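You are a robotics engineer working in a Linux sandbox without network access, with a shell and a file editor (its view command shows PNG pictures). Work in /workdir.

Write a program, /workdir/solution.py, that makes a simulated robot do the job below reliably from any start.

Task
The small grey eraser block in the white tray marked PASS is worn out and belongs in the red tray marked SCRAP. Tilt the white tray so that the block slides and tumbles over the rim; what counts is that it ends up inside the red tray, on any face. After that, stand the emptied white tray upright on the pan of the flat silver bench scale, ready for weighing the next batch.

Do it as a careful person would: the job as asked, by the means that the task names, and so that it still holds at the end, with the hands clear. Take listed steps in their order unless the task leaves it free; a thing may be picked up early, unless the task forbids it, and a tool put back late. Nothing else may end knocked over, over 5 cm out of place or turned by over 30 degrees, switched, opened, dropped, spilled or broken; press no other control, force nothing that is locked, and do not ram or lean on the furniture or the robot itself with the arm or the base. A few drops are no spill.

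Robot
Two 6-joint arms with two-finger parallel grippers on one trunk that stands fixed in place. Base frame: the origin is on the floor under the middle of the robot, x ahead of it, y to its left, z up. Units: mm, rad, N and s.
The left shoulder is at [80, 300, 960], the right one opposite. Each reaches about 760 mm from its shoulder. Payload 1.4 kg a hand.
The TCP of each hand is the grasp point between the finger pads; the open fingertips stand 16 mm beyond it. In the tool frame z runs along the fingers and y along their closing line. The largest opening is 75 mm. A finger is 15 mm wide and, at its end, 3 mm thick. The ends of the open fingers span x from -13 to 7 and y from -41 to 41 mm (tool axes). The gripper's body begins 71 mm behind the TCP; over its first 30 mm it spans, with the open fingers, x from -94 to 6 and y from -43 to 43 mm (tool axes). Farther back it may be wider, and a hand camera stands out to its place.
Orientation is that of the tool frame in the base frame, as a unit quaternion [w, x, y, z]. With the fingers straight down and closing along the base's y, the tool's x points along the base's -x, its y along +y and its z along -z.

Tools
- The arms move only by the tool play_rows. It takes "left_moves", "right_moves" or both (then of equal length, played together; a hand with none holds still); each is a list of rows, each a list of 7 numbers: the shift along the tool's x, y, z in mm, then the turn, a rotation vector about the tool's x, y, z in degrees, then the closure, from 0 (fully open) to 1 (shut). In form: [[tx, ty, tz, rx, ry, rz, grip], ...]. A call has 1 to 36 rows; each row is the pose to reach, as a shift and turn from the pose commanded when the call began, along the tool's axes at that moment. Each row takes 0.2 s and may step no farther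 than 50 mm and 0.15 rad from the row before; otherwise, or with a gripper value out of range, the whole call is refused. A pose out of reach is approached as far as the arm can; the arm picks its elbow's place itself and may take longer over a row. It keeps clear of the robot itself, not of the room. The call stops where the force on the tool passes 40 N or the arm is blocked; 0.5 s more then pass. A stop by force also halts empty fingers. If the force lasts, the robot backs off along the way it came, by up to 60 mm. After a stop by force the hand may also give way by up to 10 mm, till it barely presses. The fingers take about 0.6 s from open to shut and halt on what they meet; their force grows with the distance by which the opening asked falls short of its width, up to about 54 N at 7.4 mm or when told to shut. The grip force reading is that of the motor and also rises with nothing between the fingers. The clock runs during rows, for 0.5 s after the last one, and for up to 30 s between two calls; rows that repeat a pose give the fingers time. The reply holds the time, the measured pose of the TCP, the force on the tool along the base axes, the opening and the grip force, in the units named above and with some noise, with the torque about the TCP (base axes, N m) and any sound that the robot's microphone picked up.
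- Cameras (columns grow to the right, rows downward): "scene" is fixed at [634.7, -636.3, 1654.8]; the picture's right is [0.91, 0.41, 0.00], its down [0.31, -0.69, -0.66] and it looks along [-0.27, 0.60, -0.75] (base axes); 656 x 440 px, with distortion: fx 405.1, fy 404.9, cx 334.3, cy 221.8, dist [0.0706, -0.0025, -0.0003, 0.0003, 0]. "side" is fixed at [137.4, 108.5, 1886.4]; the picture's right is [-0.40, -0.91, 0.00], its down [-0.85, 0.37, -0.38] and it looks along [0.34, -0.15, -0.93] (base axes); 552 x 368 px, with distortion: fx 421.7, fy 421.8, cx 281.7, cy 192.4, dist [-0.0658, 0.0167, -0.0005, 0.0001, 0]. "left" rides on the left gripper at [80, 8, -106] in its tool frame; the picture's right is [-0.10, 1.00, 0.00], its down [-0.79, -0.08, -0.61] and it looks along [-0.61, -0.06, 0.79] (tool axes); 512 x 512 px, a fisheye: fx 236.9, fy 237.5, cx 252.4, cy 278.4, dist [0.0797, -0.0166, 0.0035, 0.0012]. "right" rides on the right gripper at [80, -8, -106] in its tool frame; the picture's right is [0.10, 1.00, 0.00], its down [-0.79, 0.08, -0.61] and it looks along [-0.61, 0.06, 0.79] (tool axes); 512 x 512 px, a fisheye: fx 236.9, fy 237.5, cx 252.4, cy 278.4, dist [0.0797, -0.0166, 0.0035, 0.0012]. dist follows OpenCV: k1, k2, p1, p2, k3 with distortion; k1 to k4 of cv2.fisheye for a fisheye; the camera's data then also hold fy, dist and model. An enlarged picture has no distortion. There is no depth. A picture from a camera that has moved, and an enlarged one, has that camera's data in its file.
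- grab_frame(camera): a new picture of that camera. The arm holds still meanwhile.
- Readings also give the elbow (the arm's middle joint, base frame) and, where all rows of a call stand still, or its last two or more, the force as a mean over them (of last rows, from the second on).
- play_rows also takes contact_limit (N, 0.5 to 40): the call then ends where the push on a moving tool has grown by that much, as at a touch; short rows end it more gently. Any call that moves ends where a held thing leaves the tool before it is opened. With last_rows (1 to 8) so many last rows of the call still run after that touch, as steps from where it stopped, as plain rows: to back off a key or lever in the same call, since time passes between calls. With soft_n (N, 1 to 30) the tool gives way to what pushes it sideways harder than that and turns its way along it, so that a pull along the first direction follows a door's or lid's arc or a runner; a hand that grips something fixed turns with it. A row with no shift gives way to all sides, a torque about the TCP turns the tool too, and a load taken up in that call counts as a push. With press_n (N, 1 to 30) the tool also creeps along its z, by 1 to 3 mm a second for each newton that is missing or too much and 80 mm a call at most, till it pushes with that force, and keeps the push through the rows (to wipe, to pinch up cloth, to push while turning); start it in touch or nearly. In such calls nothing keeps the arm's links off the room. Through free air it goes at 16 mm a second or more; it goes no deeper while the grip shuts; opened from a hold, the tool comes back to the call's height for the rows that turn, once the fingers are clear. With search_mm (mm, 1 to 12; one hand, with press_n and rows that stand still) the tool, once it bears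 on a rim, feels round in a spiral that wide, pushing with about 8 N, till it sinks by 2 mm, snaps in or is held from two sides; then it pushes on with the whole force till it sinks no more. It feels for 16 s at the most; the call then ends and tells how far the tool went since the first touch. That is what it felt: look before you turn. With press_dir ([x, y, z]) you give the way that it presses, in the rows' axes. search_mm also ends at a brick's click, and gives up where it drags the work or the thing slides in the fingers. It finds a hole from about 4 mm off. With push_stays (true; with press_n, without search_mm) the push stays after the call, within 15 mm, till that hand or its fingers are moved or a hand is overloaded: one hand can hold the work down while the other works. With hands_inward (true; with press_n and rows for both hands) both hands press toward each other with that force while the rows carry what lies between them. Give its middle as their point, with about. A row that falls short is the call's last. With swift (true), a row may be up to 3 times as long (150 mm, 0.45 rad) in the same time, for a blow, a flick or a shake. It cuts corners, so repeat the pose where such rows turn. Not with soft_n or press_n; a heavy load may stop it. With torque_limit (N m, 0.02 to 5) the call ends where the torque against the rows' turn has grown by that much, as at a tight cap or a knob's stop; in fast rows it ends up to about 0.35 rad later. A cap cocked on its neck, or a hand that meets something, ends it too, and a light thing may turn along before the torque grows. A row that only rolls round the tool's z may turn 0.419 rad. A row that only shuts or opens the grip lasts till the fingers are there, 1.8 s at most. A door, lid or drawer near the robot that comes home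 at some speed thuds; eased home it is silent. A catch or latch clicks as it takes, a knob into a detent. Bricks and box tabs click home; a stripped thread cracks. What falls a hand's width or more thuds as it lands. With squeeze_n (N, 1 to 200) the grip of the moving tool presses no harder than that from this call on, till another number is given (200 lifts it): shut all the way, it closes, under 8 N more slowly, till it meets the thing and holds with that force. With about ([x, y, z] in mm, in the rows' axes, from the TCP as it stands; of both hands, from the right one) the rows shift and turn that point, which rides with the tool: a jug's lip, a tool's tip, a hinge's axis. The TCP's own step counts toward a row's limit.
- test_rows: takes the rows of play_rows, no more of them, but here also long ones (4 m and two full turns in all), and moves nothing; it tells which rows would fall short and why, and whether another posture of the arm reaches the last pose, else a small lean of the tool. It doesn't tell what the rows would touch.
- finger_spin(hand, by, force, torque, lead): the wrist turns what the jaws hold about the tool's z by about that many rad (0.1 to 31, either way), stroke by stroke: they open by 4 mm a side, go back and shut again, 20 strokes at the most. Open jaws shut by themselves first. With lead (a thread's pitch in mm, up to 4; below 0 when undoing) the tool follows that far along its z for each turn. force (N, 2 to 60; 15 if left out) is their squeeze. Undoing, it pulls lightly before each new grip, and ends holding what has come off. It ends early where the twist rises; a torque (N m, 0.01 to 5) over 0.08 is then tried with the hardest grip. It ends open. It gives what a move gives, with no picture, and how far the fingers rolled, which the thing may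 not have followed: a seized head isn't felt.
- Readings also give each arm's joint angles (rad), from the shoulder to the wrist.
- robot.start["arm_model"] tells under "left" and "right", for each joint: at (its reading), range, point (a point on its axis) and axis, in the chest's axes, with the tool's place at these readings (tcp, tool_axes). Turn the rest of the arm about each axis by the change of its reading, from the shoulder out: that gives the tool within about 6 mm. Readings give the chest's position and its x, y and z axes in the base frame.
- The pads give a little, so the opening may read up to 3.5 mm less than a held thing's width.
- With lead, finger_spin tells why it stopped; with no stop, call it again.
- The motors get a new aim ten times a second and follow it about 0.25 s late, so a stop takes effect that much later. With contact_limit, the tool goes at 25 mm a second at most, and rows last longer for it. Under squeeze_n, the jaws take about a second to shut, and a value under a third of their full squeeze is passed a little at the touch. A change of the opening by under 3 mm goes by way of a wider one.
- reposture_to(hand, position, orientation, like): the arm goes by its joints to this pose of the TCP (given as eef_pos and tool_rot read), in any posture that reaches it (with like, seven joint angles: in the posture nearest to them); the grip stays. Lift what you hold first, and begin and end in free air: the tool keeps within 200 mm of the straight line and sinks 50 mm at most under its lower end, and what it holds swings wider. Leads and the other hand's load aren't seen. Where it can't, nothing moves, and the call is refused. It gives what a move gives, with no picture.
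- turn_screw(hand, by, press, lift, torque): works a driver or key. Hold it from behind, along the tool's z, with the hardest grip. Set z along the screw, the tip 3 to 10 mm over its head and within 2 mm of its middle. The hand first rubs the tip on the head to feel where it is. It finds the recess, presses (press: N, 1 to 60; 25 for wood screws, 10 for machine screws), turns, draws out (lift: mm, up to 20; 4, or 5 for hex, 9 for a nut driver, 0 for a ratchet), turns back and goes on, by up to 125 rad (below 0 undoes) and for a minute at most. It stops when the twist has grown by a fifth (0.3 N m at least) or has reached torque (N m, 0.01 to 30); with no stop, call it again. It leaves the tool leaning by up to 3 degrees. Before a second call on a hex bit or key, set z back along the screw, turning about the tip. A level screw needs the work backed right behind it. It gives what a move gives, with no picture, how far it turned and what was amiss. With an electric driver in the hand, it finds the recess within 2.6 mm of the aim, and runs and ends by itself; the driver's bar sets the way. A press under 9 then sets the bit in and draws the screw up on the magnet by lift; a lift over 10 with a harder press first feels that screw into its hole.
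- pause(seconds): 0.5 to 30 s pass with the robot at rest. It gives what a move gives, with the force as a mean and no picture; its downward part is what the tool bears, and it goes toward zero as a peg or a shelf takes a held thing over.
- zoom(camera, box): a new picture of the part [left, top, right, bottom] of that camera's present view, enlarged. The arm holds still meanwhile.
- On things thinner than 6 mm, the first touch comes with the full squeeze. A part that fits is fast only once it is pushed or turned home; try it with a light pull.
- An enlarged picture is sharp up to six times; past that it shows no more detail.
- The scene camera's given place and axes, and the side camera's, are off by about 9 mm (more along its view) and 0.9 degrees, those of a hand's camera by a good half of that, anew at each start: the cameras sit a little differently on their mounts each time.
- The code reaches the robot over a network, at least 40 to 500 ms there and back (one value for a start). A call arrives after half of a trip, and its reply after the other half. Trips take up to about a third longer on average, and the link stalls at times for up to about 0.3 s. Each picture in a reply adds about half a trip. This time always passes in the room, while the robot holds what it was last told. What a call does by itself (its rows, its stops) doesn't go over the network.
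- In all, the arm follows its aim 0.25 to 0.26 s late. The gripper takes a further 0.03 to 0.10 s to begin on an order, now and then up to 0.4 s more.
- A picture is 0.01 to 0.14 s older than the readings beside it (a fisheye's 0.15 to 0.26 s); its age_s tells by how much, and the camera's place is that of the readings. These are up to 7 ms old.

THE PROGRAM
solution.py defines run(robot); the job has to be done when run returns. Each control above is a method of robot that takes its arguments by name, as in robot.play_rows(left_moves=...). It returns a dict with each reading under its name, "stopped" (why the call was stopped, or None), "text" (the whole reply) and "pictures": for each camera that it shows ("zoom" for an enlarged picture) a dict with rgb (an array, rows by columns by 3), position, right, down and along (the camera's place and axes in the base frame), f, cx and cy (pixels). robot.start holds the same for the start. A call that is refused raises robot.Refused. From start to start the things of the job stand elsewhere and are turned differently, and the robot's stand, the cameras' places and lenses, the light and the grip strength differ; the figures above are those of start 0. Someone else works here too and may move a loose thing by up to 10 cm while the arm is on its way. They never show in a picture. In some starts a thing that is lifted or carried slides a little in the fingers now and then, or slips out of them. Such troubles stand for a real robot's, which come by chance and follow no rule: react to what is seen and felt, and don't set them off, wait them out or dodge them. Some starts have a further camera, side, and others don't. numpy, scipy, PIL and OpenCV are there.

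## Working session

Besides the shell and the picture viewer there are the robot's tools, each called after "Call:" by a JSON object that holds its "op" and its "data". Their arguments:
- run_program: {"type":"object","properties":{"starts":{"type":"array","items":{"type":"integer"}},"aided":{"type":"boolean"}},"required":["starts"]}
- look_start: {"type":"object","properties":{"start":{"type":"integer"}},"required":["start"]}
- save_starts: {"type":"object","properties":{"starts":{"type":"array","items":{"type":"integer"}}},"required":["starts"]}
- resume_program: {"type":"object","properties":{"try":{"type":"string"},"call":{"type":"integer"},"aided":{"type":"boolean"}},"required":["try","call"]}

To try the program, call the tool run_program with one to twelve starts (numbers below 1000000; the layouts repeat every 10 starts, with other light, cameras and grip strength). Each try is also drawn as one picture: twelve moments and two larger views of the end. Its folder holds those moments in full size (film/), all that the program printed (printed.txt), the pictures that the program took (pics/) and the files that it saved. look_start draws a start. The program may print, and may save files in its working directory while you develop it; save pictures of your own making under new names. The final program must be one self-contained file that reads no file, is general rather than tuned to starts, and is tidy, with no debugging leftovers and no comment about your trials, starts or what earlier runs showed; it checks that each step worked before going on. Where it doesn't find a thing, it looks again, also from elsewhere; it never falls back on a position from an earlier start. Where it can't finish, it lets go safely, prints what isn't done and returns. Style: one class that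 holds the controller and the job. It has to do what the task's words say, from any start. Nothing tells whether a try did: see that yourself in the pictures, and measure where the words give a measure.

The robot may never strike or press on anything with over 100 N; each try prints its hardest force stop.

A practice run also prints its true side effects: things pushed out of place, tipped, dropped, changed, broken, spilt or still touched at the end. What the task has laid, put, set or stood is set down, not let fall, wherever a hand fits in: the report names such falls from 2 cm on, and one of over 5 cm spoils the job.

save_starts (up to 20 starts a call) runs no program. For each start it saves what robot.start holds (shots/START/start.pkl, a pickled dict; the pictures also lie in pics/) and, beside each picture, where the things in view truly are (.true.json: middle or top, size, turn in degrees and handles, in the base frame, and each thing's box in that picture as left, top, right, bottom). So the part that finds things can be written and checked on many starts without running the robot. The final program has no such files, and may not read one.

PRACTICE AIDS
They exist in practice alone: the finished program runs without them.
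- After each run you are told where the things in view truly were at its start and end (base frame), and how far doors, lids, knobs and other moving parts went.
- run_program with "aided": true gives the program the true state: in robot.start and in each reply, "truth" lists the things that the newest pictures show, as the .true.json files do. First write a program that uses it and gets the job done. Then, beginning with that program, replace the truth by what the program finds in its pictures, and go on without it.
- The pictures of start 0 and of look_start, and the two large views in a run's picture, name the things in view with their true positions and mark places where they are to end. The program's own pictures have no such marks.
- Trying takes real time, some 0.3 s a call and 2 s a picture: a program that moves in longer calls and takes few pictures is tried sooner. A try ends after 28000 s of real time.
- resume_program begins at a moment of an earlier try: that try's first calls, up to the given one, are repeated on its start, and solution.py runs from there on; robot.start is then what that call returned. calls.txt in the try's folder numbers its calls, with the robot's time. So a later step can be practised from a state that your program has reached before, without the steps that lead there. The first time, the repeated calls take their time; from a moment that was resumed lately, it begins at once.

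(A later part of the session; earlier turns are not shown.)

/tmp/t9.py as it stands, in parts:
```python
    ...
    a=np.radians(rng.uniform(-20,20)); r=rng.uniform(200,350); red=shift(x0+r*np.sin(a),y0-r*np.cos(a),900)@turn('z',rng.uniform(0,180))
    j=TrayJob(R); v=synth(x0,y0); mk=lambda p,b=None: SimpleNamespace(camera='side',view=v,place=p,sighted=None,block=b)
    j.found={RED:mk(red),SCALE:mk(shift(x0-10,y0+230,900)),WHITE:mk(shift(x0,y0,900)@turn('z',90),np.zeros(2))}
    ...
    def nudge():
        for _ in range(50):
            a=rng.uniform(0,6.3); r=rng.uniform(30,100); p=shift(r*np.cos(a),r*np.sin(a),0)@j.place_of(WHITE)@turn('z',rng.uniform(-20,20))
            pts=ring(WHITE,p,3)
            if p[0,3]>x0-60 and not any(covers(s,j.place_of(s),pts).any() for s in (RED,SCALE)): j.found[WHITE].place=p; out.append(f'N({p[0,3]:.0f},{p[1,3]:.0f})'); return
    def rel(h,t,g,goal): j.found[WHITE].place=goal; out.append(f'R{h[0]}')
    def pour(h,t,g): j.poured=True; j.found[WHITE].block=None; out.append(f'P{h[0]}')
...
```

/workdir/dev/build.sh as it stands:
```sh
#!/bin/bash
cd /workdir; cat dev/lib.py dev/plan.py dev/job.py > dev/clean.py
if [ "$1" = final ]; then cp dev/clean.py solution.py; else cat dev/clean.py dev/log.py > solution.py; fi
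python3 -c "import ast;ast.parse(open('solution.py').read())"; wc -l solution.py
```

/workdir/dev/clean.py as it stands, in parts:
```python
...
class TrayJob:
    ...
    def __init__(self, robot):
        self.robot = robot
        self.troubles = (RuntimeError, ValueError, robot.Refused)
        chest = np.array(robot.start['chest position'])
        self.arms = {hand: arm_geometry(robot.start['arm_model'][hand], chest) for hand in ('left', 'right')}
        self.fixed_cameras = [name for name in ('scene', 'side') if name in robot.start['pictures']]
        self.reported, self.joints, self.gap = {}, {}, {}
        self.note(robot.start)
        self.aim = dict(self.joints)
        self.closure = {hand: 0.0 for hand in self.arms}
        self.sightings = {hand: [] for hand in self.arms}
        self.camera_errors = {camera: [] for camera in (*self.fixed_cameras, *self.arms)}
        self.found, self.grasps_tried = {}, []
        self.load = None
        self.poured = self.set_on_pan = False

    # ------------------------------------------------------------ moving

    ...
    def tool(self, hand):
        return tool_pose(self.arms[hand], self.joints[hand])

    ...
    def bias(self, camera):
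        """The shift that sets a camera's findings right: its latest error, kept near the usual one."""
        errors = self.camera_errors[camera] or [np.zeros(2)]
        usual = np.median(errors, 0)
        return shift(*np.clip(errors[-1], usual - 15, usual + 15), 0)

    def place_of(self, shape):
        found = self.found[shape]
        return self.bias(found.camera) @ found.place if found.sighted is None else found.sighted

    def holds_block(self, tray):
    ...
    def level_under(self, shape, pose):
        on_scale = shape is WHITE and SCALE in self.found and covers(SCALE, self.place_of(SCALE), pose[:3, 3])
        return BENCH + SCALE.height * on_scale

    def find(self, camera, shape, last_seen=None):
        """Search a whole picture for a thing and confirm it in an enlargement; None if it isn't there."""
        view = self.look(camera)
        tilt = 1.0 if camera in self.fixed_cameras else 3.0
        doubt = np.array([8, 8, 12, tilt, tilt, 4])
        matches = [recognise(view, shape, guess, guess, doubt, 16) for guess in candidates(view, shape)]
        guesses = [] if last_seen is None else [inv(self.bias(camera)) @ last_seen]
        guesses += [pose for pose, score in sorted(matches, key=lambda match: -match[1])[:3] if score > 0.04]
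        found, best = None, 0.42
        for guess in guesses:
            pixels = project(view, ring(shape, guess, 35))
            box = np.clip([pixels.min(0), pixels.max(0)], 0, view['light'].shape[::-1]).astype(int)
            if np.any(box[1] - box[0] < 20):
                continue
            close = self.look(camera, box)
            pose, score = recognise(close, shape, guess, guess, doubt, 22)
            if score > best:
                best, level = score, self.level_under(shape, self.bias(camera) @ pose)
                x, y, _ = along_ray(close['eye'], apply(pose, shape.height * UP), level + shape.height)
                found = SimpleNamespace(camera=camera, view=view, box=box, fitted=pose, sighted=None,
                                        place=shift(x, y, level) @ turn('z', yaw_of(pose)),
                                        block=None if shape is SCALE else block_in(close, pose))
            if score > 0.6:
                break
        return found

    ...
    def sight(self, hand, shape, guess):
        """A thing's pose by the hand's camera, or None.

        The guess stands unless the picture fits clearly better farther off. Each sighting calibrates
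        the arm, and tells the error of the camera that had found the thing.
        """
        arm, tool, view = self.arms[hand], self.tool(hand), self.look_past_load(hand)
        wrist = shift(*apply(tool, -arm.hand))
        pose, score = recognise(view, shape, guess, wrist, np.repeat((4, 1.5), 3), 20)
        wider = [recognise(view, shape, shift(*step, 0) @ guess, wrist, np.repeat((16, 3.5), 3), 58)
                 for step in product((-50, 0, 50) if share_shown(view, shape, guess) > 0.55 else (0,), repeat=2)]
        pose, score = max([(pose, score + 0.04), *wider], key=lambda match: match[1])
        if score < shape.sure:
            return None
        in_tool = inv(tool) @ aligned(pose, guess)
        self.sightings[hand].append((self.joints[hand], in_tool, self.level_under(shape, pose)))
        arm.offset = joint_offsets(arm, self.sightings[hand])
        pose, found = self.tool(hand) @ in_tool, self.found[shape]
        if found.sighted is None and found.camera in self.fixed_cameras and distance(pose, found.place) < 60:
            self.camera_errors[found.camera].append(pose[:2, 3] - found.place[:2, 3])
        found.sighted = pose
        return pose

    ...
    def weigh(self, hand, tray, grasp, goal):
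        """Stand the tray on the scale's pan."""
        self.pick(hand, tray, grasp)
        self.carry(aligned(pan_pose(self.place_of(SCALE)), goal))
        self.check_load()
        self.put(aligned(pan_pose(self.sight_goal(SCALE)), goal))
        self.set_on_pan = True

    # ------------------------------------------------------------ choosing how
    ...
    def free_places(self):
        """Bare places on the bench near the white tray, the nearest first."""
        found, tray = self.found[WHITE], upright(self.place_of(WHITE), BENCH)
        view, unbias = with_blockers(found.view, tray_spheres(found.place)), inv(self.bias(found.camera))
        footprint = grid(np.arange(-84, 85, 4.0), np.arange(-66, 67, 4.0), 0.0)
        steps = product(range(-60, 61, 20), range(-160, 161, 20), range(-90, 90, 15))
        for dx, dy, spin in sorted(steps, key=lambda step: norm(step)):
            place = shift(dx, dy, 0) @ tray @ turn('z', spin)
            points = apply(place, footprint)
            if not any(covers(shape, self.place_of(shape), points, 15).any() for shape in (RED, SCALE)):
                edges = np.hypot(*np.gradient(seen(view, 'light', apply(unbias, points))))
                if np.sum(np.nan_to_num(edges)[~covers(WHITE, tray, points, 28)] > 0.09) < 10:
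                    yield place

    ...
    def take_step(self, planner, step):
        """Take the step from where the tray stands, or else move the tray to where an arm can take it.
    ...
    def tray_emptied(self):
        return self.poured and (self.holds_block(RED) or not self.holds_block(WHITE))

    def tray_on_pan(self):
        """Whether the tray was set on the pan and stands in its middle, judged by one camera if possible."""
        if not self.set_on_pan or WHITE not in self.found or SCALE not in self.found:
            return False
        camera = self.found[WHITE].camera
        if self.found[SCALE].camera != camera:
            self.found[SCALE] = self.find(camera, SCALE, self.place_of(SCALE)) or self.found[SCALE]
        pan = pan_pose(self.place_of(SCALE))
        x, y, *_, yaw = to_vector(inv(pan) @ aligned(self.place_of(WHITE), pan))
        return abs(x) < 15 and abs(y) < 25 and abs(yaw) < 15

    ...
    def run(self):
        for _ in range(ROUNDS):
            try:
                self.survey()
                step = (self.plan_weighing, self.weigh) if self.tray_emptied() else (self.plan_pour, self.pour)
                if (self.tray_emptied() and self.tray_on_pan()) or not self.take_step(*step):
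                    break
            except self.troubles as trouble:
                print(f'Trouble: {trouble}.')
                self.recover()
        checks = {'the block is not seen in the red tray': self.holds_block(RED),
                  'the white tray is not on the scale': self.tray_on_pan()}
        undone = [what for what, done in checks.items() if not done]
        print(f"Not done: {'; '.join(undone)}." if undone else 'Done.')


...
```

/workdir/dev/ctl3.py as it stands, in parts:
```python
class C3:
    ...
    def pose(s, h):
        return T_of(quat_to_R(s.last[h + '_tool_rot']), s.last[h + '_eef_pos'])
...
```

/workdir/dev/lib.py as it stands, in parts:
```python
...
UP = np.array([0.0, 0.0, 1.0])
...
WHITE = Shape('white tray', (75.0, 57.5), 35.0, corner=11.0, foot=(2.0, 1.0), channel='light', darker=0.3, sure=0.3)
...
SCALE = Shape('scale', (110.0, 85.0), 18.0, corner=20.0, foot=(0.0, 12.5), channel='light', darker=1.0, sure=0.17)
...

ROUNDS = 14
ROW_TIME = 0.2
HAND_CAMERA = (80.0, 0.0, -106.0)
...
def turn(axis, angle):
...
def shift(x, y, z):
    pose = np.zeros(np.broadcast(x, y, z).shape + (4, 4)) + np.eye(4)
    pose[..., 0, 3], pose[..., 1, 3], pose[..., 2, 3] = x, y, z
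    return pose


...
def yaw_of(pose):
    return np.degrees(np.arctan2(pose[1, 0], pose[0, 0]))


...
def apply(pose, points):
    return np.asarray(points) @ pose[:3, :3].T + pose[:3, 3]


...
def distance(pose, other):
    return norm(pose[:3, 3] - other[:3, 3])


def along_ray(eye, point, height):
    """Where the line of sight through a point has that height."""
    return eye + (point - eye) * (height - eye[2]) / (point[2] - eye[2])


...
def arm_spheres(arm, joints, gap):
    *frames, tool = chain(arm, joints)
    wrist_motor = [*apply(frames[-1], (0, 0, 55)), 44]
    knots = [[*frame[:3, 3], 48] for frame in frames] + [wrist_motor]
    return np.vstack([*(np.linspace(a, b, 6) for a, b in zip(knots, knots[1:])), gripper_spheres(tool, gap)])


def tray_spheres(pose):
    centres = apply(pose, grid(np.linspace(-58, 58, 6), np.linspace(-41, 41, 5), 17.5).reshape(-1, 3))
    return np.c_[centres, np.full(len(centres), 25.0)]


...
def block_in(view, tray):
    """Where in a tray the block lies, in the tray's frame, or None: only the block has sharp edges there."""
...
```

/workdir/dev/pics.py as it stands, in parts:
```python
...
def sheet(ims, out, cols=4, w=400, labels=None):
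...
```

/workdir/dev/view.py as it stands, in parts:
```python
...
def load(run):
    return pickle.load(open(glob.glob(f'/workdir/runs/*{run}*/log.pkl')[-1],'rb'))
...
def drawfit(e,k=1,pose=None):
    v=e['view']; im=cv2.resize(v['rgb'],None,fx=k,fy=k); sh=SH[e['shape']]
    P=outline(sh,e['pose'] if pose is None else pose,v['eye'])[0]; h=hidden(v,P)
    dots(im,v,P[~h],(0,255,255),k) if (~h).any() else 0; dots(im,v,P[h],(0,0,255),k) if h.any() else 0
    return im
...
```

View /tmp/a.png

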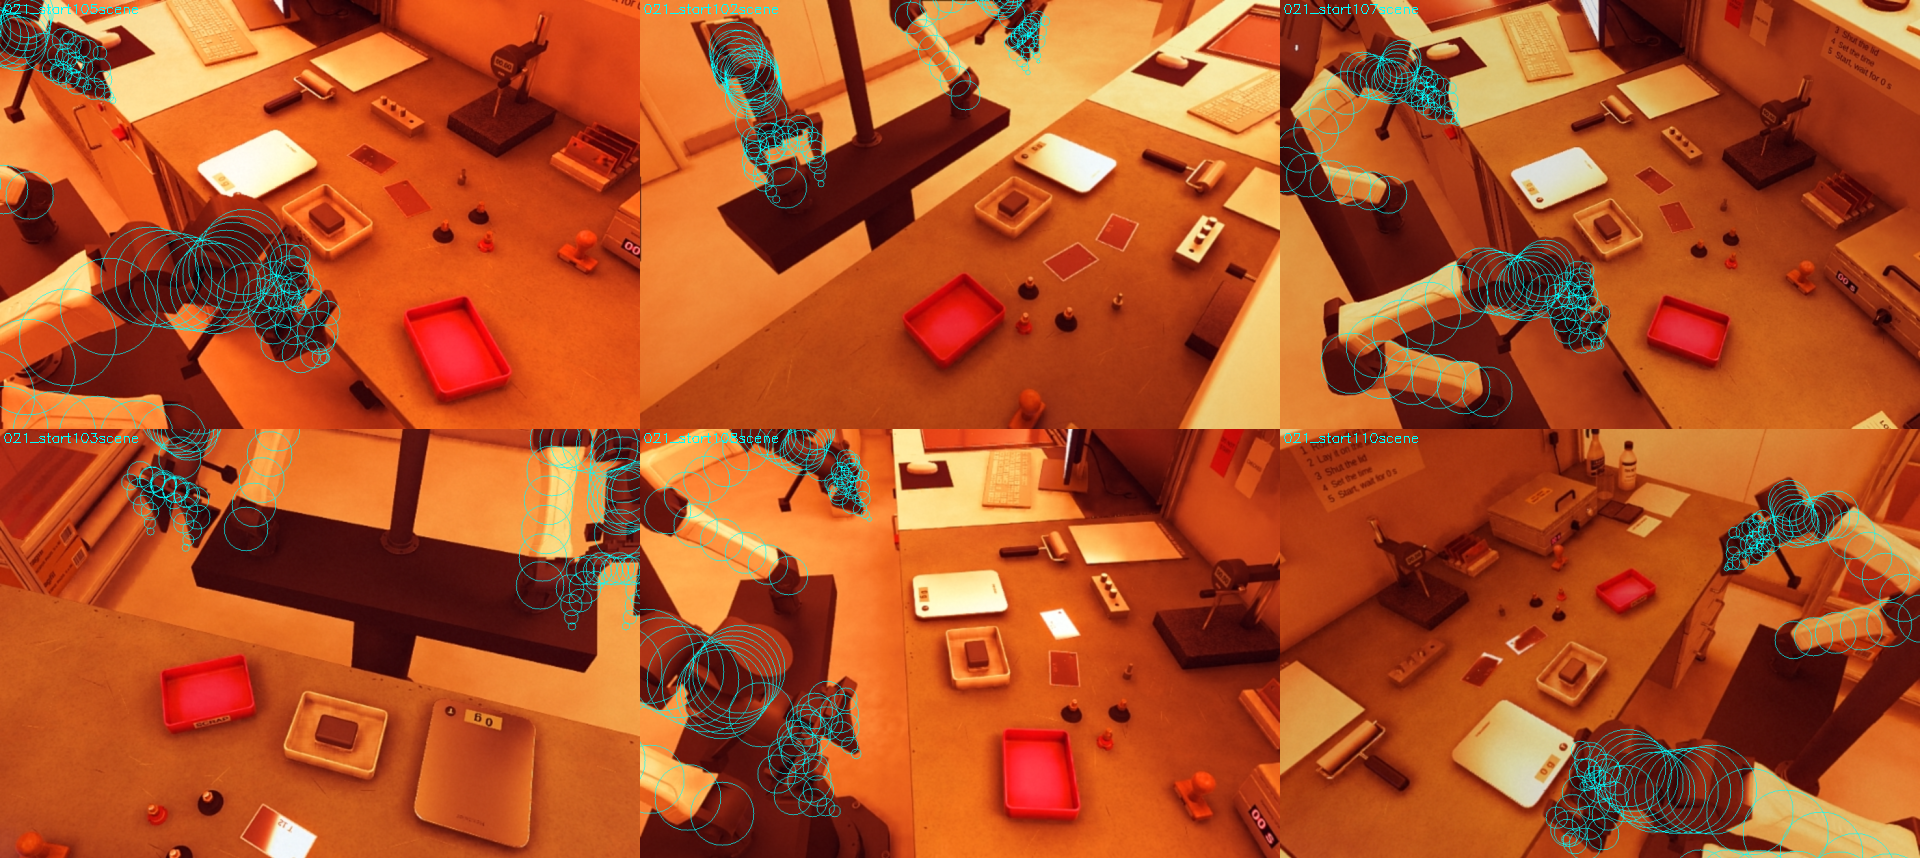

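```bash
cd /workdir && python3 - <<'EOF'
p='dev/lib.py'; s=open(p).read()
s=s.replace("wrist_motor = [*apply(frames[-1], (0, 0, 55)), 44]","wrist_motor = [*apply(frames[-1], (0, 0, 68)), 46]")
open(p,'w').write(s)
p='dev/job.py'; s=open(p).read()
def rep(old,new):
    global s
    assert s.count(old)==1,old
    s=s.replace(old,new)
rep('''    def place_of(self, shape):
        found = self.found[shape]
        return self.bias(found.camera) @ found.place if found.sighted is None else found.sighted
''','''    def apparent_place(self, shape):
        """Where the camera that found a thing puts it, given that it stands on the bench or the scale."""
        found = self.found[shape]
        level = self.level_under(shape, self.bias(found.camera) @ found.fitted)
        x, y, _ = along_ray(found.view['eye'], apply(found.fitted, shape.height * UP), level + shape.height)
        return shift(x, y, level) @ turn('z', yaw_of(found.fitted))

    def place_of(self, shape):
        found = self.found[shape]
        return self.bias(found.camera) @ self.apparent_place(shape) if found.sighted is None else found.sighted
''')
rep('''                best, level = score, self.level_under(shape, self.bias(camera) @ pose)
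                x, y, _ = along_ray(close['eye'], apply(pose, shape.height * UP), level + shape.height)
                found = SimpleNamespace(camera=camera, view=view, box=box, fitted=pose, sighted=None,
                                        place=shift(x, y, level) @ turn('z', yaw_of(pose)),
                                        block=None if shape is SCALE else block_in(close, pose))
''','''                best, block = score, None if shape is SCALE else block_in(close, pose)
                found = SimpleNamespace(camera=camera, view=view, box=box, fitted=pose, sighted=None, block=block)
''')
rep('''        pose, found = self.tool(hand) @ in_tool, self.found[shape]
        if found.sighted is None and found.camera in self.fixed_cameras and distance(pose, found.place) < 60:
            self.camera_errors[found.camera].append(pose[:2, 3] - found.place[:2, 3])
''','''        pose, found, apparent = self.tool(hand) @ in_tool, self.found[shape], self.apparent_place(shape)
        if found.sighted is None and found.camera in self.fixed_cameras and distance(pose, apparent) < 60:
            self.camera_errors[found.camera].append(pose[:2, 3] - apparent[:2, 3])
''')
rep("tray_spheres(found.place)","tray_spheres(found.fitted)")
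rep('''        camera = self.found[WHITE].camera
        if self.found[SCALE].camera != camera:
            self.found[SCALE] = self.find(camera, SCALE, self.place_of(SCALE)) or self.found[SCALE]
''','''        for shape, other in ((SCALE, WHITE), (WHITE, SCALE)):
            camera = self.found[other].camera
            if self.found[shape].camera != camera:
                self.found[shape] = self.find(camera, shape, self.place_of(shape)) or self.found[shape]
''')
open(p,'w').write(s)
EOF
dev/build.sh; grep -n "\.place\b" dev/job.py; awk 'length>120' dev/clean.py
python3 - <<'EOF'
import pickle,numpy as np
D=pickle.load(open('/workdir/runs/021_start105/log.pkl','rb'))
P=[e for e in D['log'] if e['kind']=='pic'][:4]
for e in P: print(e['cam'],e['zoom'],e['pic']['position'])
EOF
```

```text
1105 solution.py
314:        arm, place = self.arms[hand], self.load.place
334:        hand, poses = self.load.hand, carry_poses(self.load.place, goal) @ self.load.grasp
341:        goal = shift(*(self.load.place[:2, 3] - tray[:2, 3]), 0) @ goal
453:                self.lower(self.load.place)
scene False [  50.7 -681.  1687.9]
scene True [  50.7 -681.  1687.9]
scene True [  50.7 -681.  1687.9]
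side False [ 649.  -325.3 1924.9]
```

```bash
cd /workdir && grep -h "fit red" runs/021_start110/trace.txt runs/021_start107/trace.txt runs/021_start103/trace.txt | cut -c1-200; cat > /tmp/v6.py <<'EOF'
import sys
a=sys.argv[1:]; sys.argv=['x']
exec(open('/workdir/dev/view.py').read().split("if __name__")[0])
ims=[];labs=[]
for run in a:
    L=load(run)['log']
    for e in L:
        if e['kind']=='fit' and e['shape']=='red tray' and e['where'].startswith('sight'):
            ims.append(drawfit(e)); labs.append(f"{run[-3:]} {e['t']} {e['support']:.2f} {e['like']:.2f}")
sheet(ims[:16],'/tmp/a.png',cols=4,w=480,labels=labs[:16])
EOF
OMP_NUM_THREADS=1 python3 /tmp/v6.py 021_start110 021_start107 021_start103 021_start102 021_start124
```

```text
9.3 fit red tray find<survey sup 0.76 like 1.00 at [ 555.1 -300.4  897.8] moved [-4.1  6.5  4.2] [-0.8 -0.   0.3]
43.3 fit red tray sight<sight<sight_goal<take_aim<pour<take_step sup 0.59 like 1.00 at [ 529.7 -291.6  901.1] moved [-17.3   4.6  13.9] [-3.2 -0.7 -5.1] narrow 0.33
49.8 fit red tray sight<sight<sight_goal<take_aim<close_in<pour sup 0.88 like 1.00 at [ 546.1 -305.3  902.7] moved [ 31.6 -24.4   7.9] [-2.3 -3.5 -1.5] narrow 0.36
51.5 fit red tray sight<sight<sight_goal<take_aim<close_in<pour sup 0.74 like 1.00 at [ 537.7 -304.1  901.6] moved [ 0.6 -4.6  0.8] [-0.7 -0.2  0.4] narrow 0.74
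54.7 fit red tray sight<sight<sight_goal<take_aim<close_in<pour sup 0.88 like 1.00 at [ 533.6 -291.   899.2] moved [-2.3 12.1 -2.1] [1.7 0.4 0.5] narrow 0.88
89.1 fit red tray find<survey sup 0.75 like 1.00 at [ 557.1 -301.4  897.2] moved [-0.5 -3.7 -2. ] [1.2 0.1 0.7]
131.9 fit red tray find<survey sup 0.76 like 1.00 at [ 556.1 -299.4  898.8] moved [ 0.6 -1.  -1.2] [ 0.4 -0.2  0.1]
10.3 fit red tray find<survey sup 0.81 like 1.00 at [ 495.6 -373.6  899.1] moved [-4.5 -3.2  6.2] [0.4 0.  0.4]
48.2 fit red tray sight<sight<sight_goal<take_aim<pour<take_step sup 0.60 like 1.00 at [ 496.1 -379.6  902.3] moved [-2.9 10.1  4.9] [ 1.7 -6.8 -0.3] narrow 0.47
55.3 fit red tray sight<sight<sight_goal<take_aim<close_in<pour sup 0.00 like 1.00 at [ 489.1 -385.   899.4] moved [-7.  -5.4 -2.9] [-0.7  1.1 -0.2] narrow 0.00
55.3 fit red tray has_moved<sight_goal<take_aim<close_in<pour<take_step sup 0.57 like 1.00 at [ 495.6 -373.7  899.1] moved [-0. -0. -0.] [ 0. -0.  0.]
59.0 fit red tray sight<sight<sight_goal<take_aim<close_in<pour sup 0.86 like 1.00 at [ 478.6 -372.3  898.6] moved [-17.3   9.4  -5.5] [ 1.7  1.8 -2.6] narrow 0.41
94.2 fit red tray find<survey sup 0.80 like 0.92 at [ 495.8 -372.4  898.3] moved [17.6 -5.6 -0.4] [-0.8  0.9 -2.6]
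145.2 fit red tray find<survey sup 0.81 like 0.90 at [ 495.2 -373.3  899.6] moved [-0.   0.4 -0.4] [ 0.2  0.6 -0.2]
9.3 fit red tray find<survey sup 0.83 like 1.00 at [ 467.4 -232.8  910.5] moved [1.1 1.4 0.7] [ 0.   0.6 -0.2]
42.5 fit red tray sight<sight<sight_goal<take_aim<pour<take_step sup 0.84 like 1.00 at [ 471.7 -232.4  899.8] moved [ 7.  -9.7  2.9] [-2.1  1.1  3.5] narrow 0.84
48.3 fit red tray sight<sight<sight_goal<take_aim<close_in<pour sup 0.00 like 0.00 at [ 471.7 -232.4  899.8] moved [0. 0. 0.] [ 0. -0. -0.] narrow 0.00
48.3 fit red tray has_moved<sight_goal<take_aim<close_in<pour<take_step sup 0.80 like 1.00 at [ 467.4 -232.8  910.5] moved [ 0. -0.  0.] [0. 0. 0.]
51.4 fit red tray sight<sight<sight_goal<take_aim<close_in<pour sup 0.00 like 1.00 at [ 463.6 -236.7  898. ] moved [-8.  -4.4 -1.8] [-0.5  1.2 -0.5] narrow 0.00
51.4 fit red tray has_moved<sight_goal<take_aim<close_in<pour<take_step sup 0.79 like 1.00 at [ 467.4 -232.8  910.5] moved [-0.  0.  0.] [-0.  0.  0.]
84.3 fit red tray find<survey sup 0.83 like 1.00 at [ 465.5 -232.4  908.5] moved [4.  5.1 8.7] [ 0.5  0.3 -1.2]
125.8 fit red tray find<survey sup 0.84 like 1.00 at [ 465.8 -232.1  909. ] moved [4.7 3.8 9. ] [ 0.1  0.2 -0.1]
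```

View /tmp/a.png

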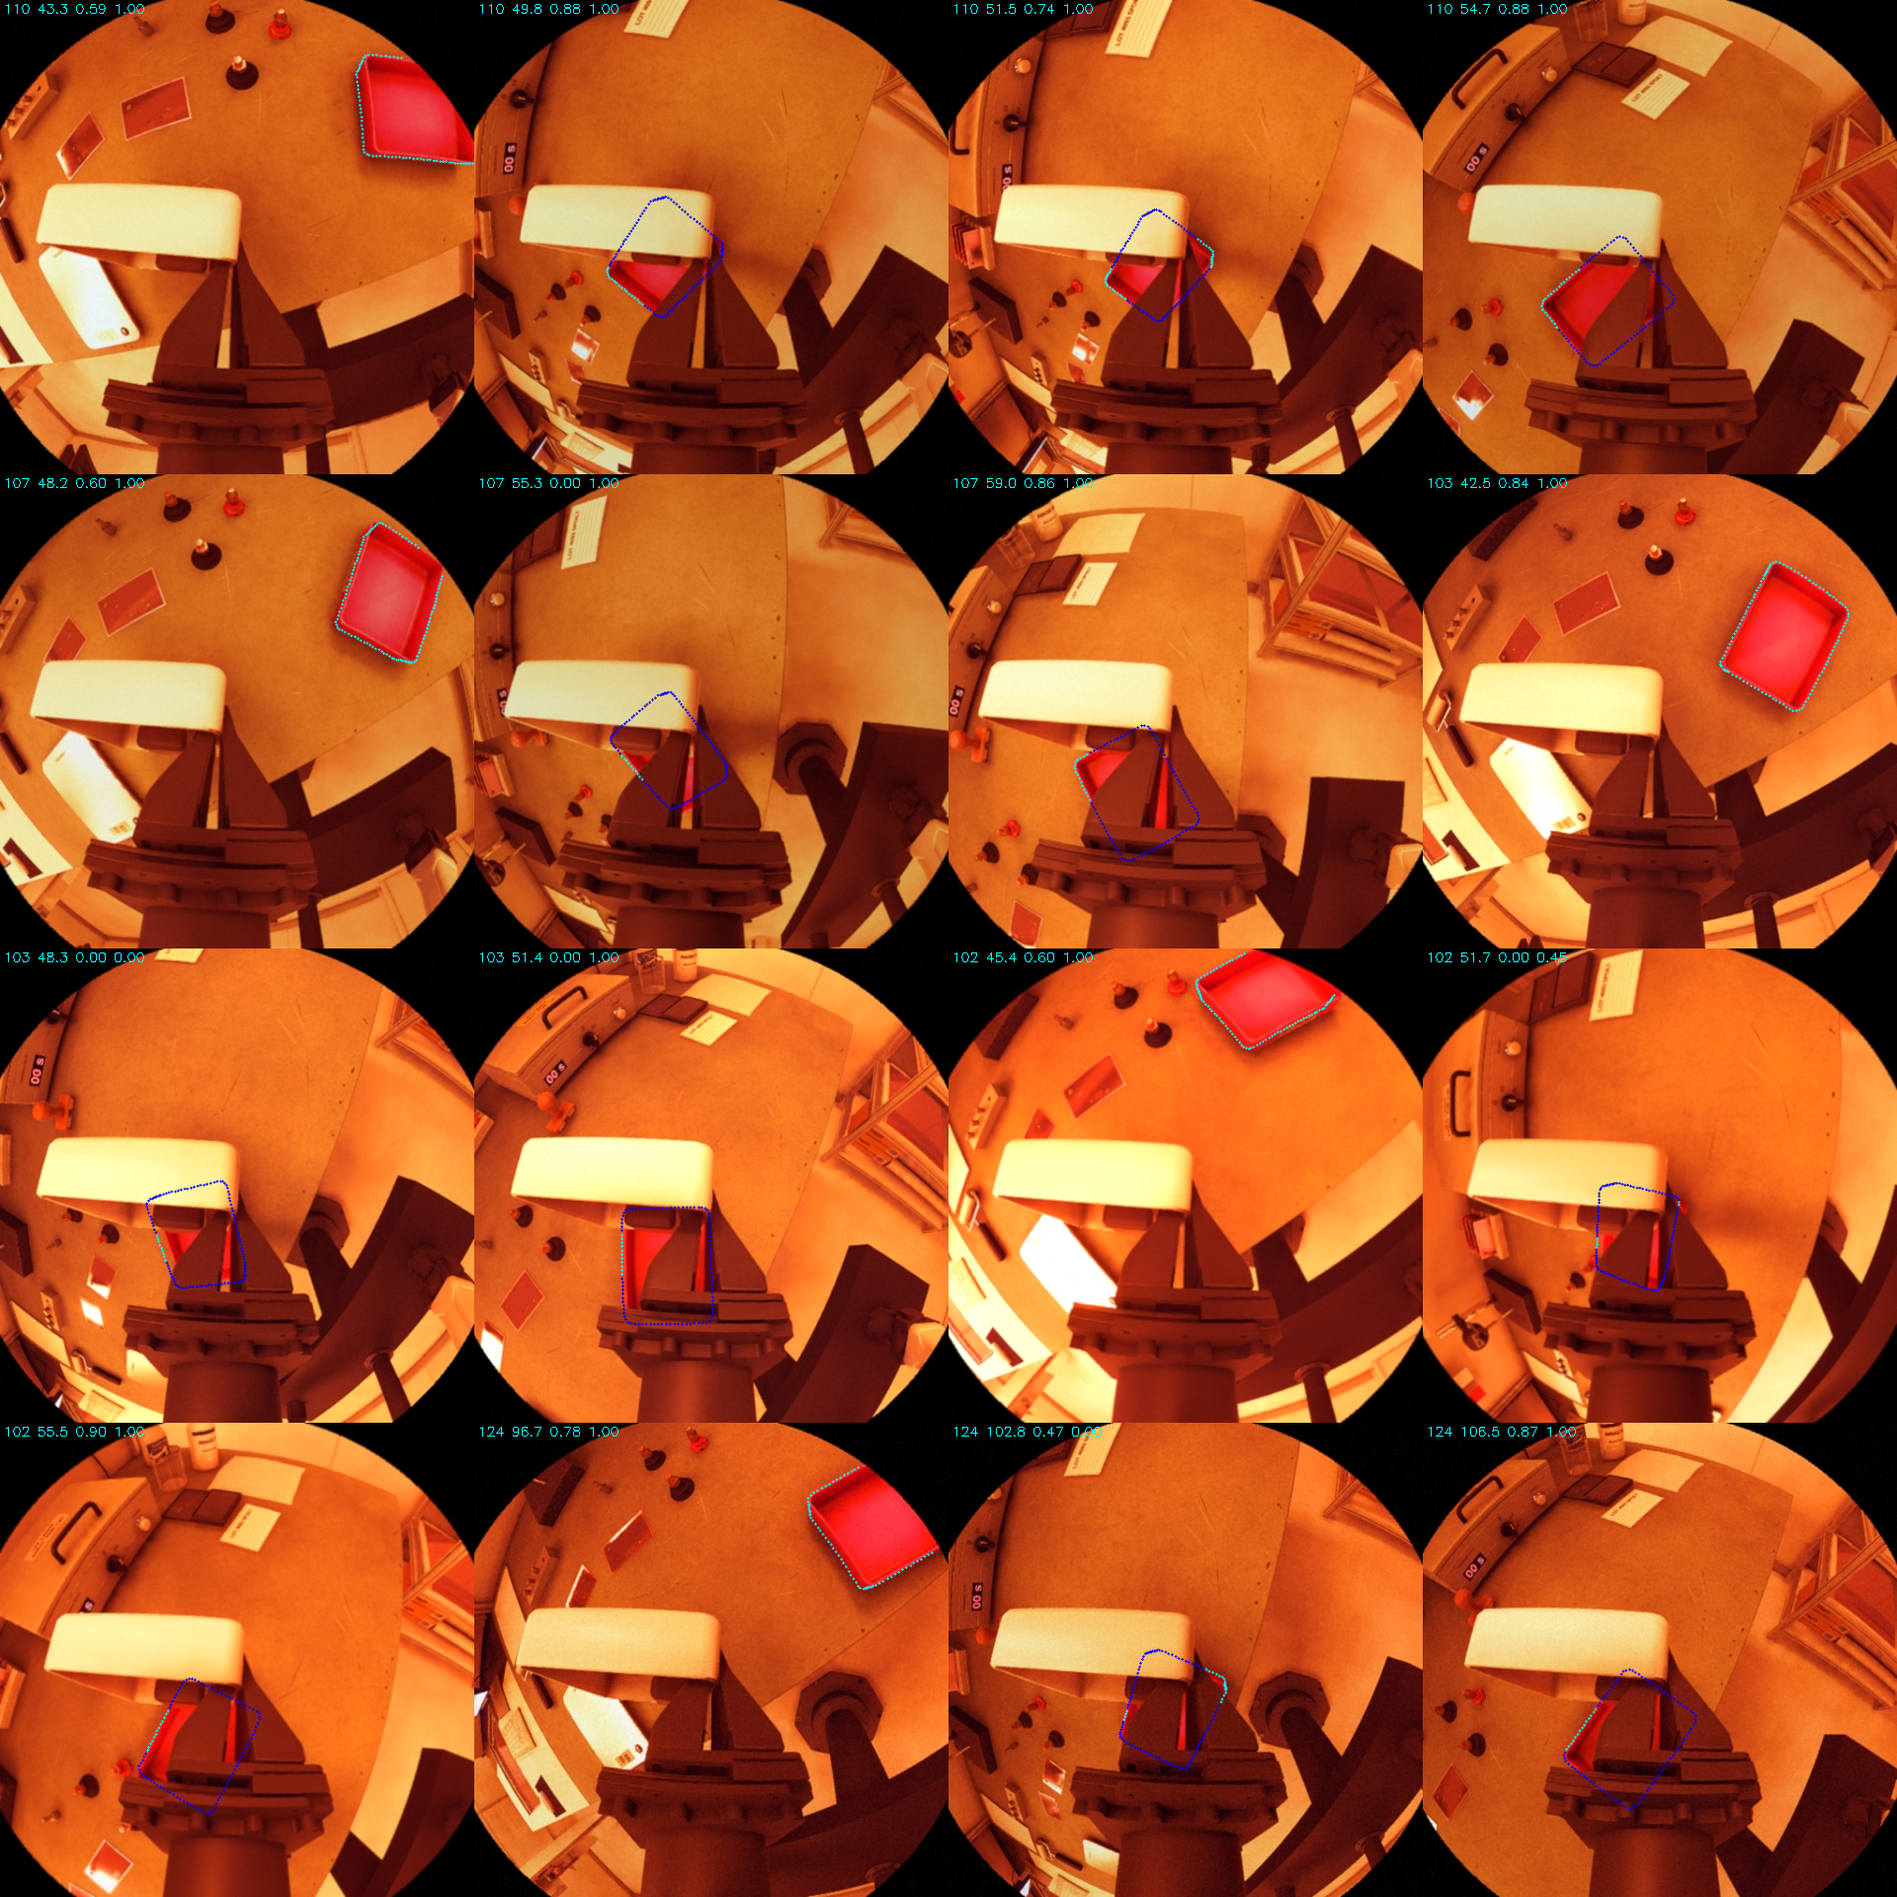

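```bash
cd /workdir && python3 - <<'EOF'
p='dev/job.py'; s=open(p).read()
def rep(old,new):
    global s
    assert s.count(old)==1,old
    s=s.replace(old,new)
rep('''        self.poured = self.set_on_pan = False
''','''        self.poured = self.set_on_pan = False
        self.weighings = 0
''')
rep('''        self.set_on_pan = True
''','''        self.set_on_pan, self.weighings = True, self.weighings + 1
''')
rep('''                step = (self.plan_weighing, self.weigh) if self.tray_emptied() else (self.plan_pour, self.pour)
                if (self.tray_emptied() and self.tray_on_pan()) or not self.take_step(*step):
                    break
''','''                if self.tray_emptied() and (self.tray_on_pan() or self.weighings == WEIGHINGS):
                    break
                step = (self.plan_weighing, self.weigh) if self.tray_emptied() else (self.plan_pour, self.pour)
                if not self.take_step(*step):
                    break
''')
open(p,'w').write(s)
p='dev/lib.py'; s=open(p).read()
rep("ROUNDS = 14\n","# The most rounds of looking and acting, and the most times that the tray is set on the pan.\nROUNDS, WEIGHINGS = 14, 3\n")
open(p,'w').write(s)
EOF
dev/build.sh; awk 'length>120' dev/clean.py; sed -i 's/place=p,sighted=None,block=b)/fitted=p,sighted=None,block=b)/; s/j.found\[WHITE\].place=p/j.found[WHITE].fitted=p/; s/j.found\[WHITE\].place=goal/j.found[WHITE].fitted=goal/' /tmp/t9.py; OMP_NUM_THREADS=1 timeout 200 python3 /tmp/t9.py 1 10
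```

```text
1109 solution.py
OK   600 100 [ 562. -216.] Rl Pr N(542,31) Wl 13
OK   500 0 [ 542. -238.] N(597,-10) Rr Pr Wl 1
OK   550 100 [ 469. -236.] N(605,149) Rl Pr Wl 21
Trouble: no arm reaches far enough.
FAIL 600 -150 [ 667. -445.] N(678,-106) 53
OK   600 -100 [ 568. -299.] Rr Pr N(620,-89) Rr Wl 2
Trouble: no arm reaches far enough.
FAIL 600 50 [ 613. -153.] N(677,8) 16
```

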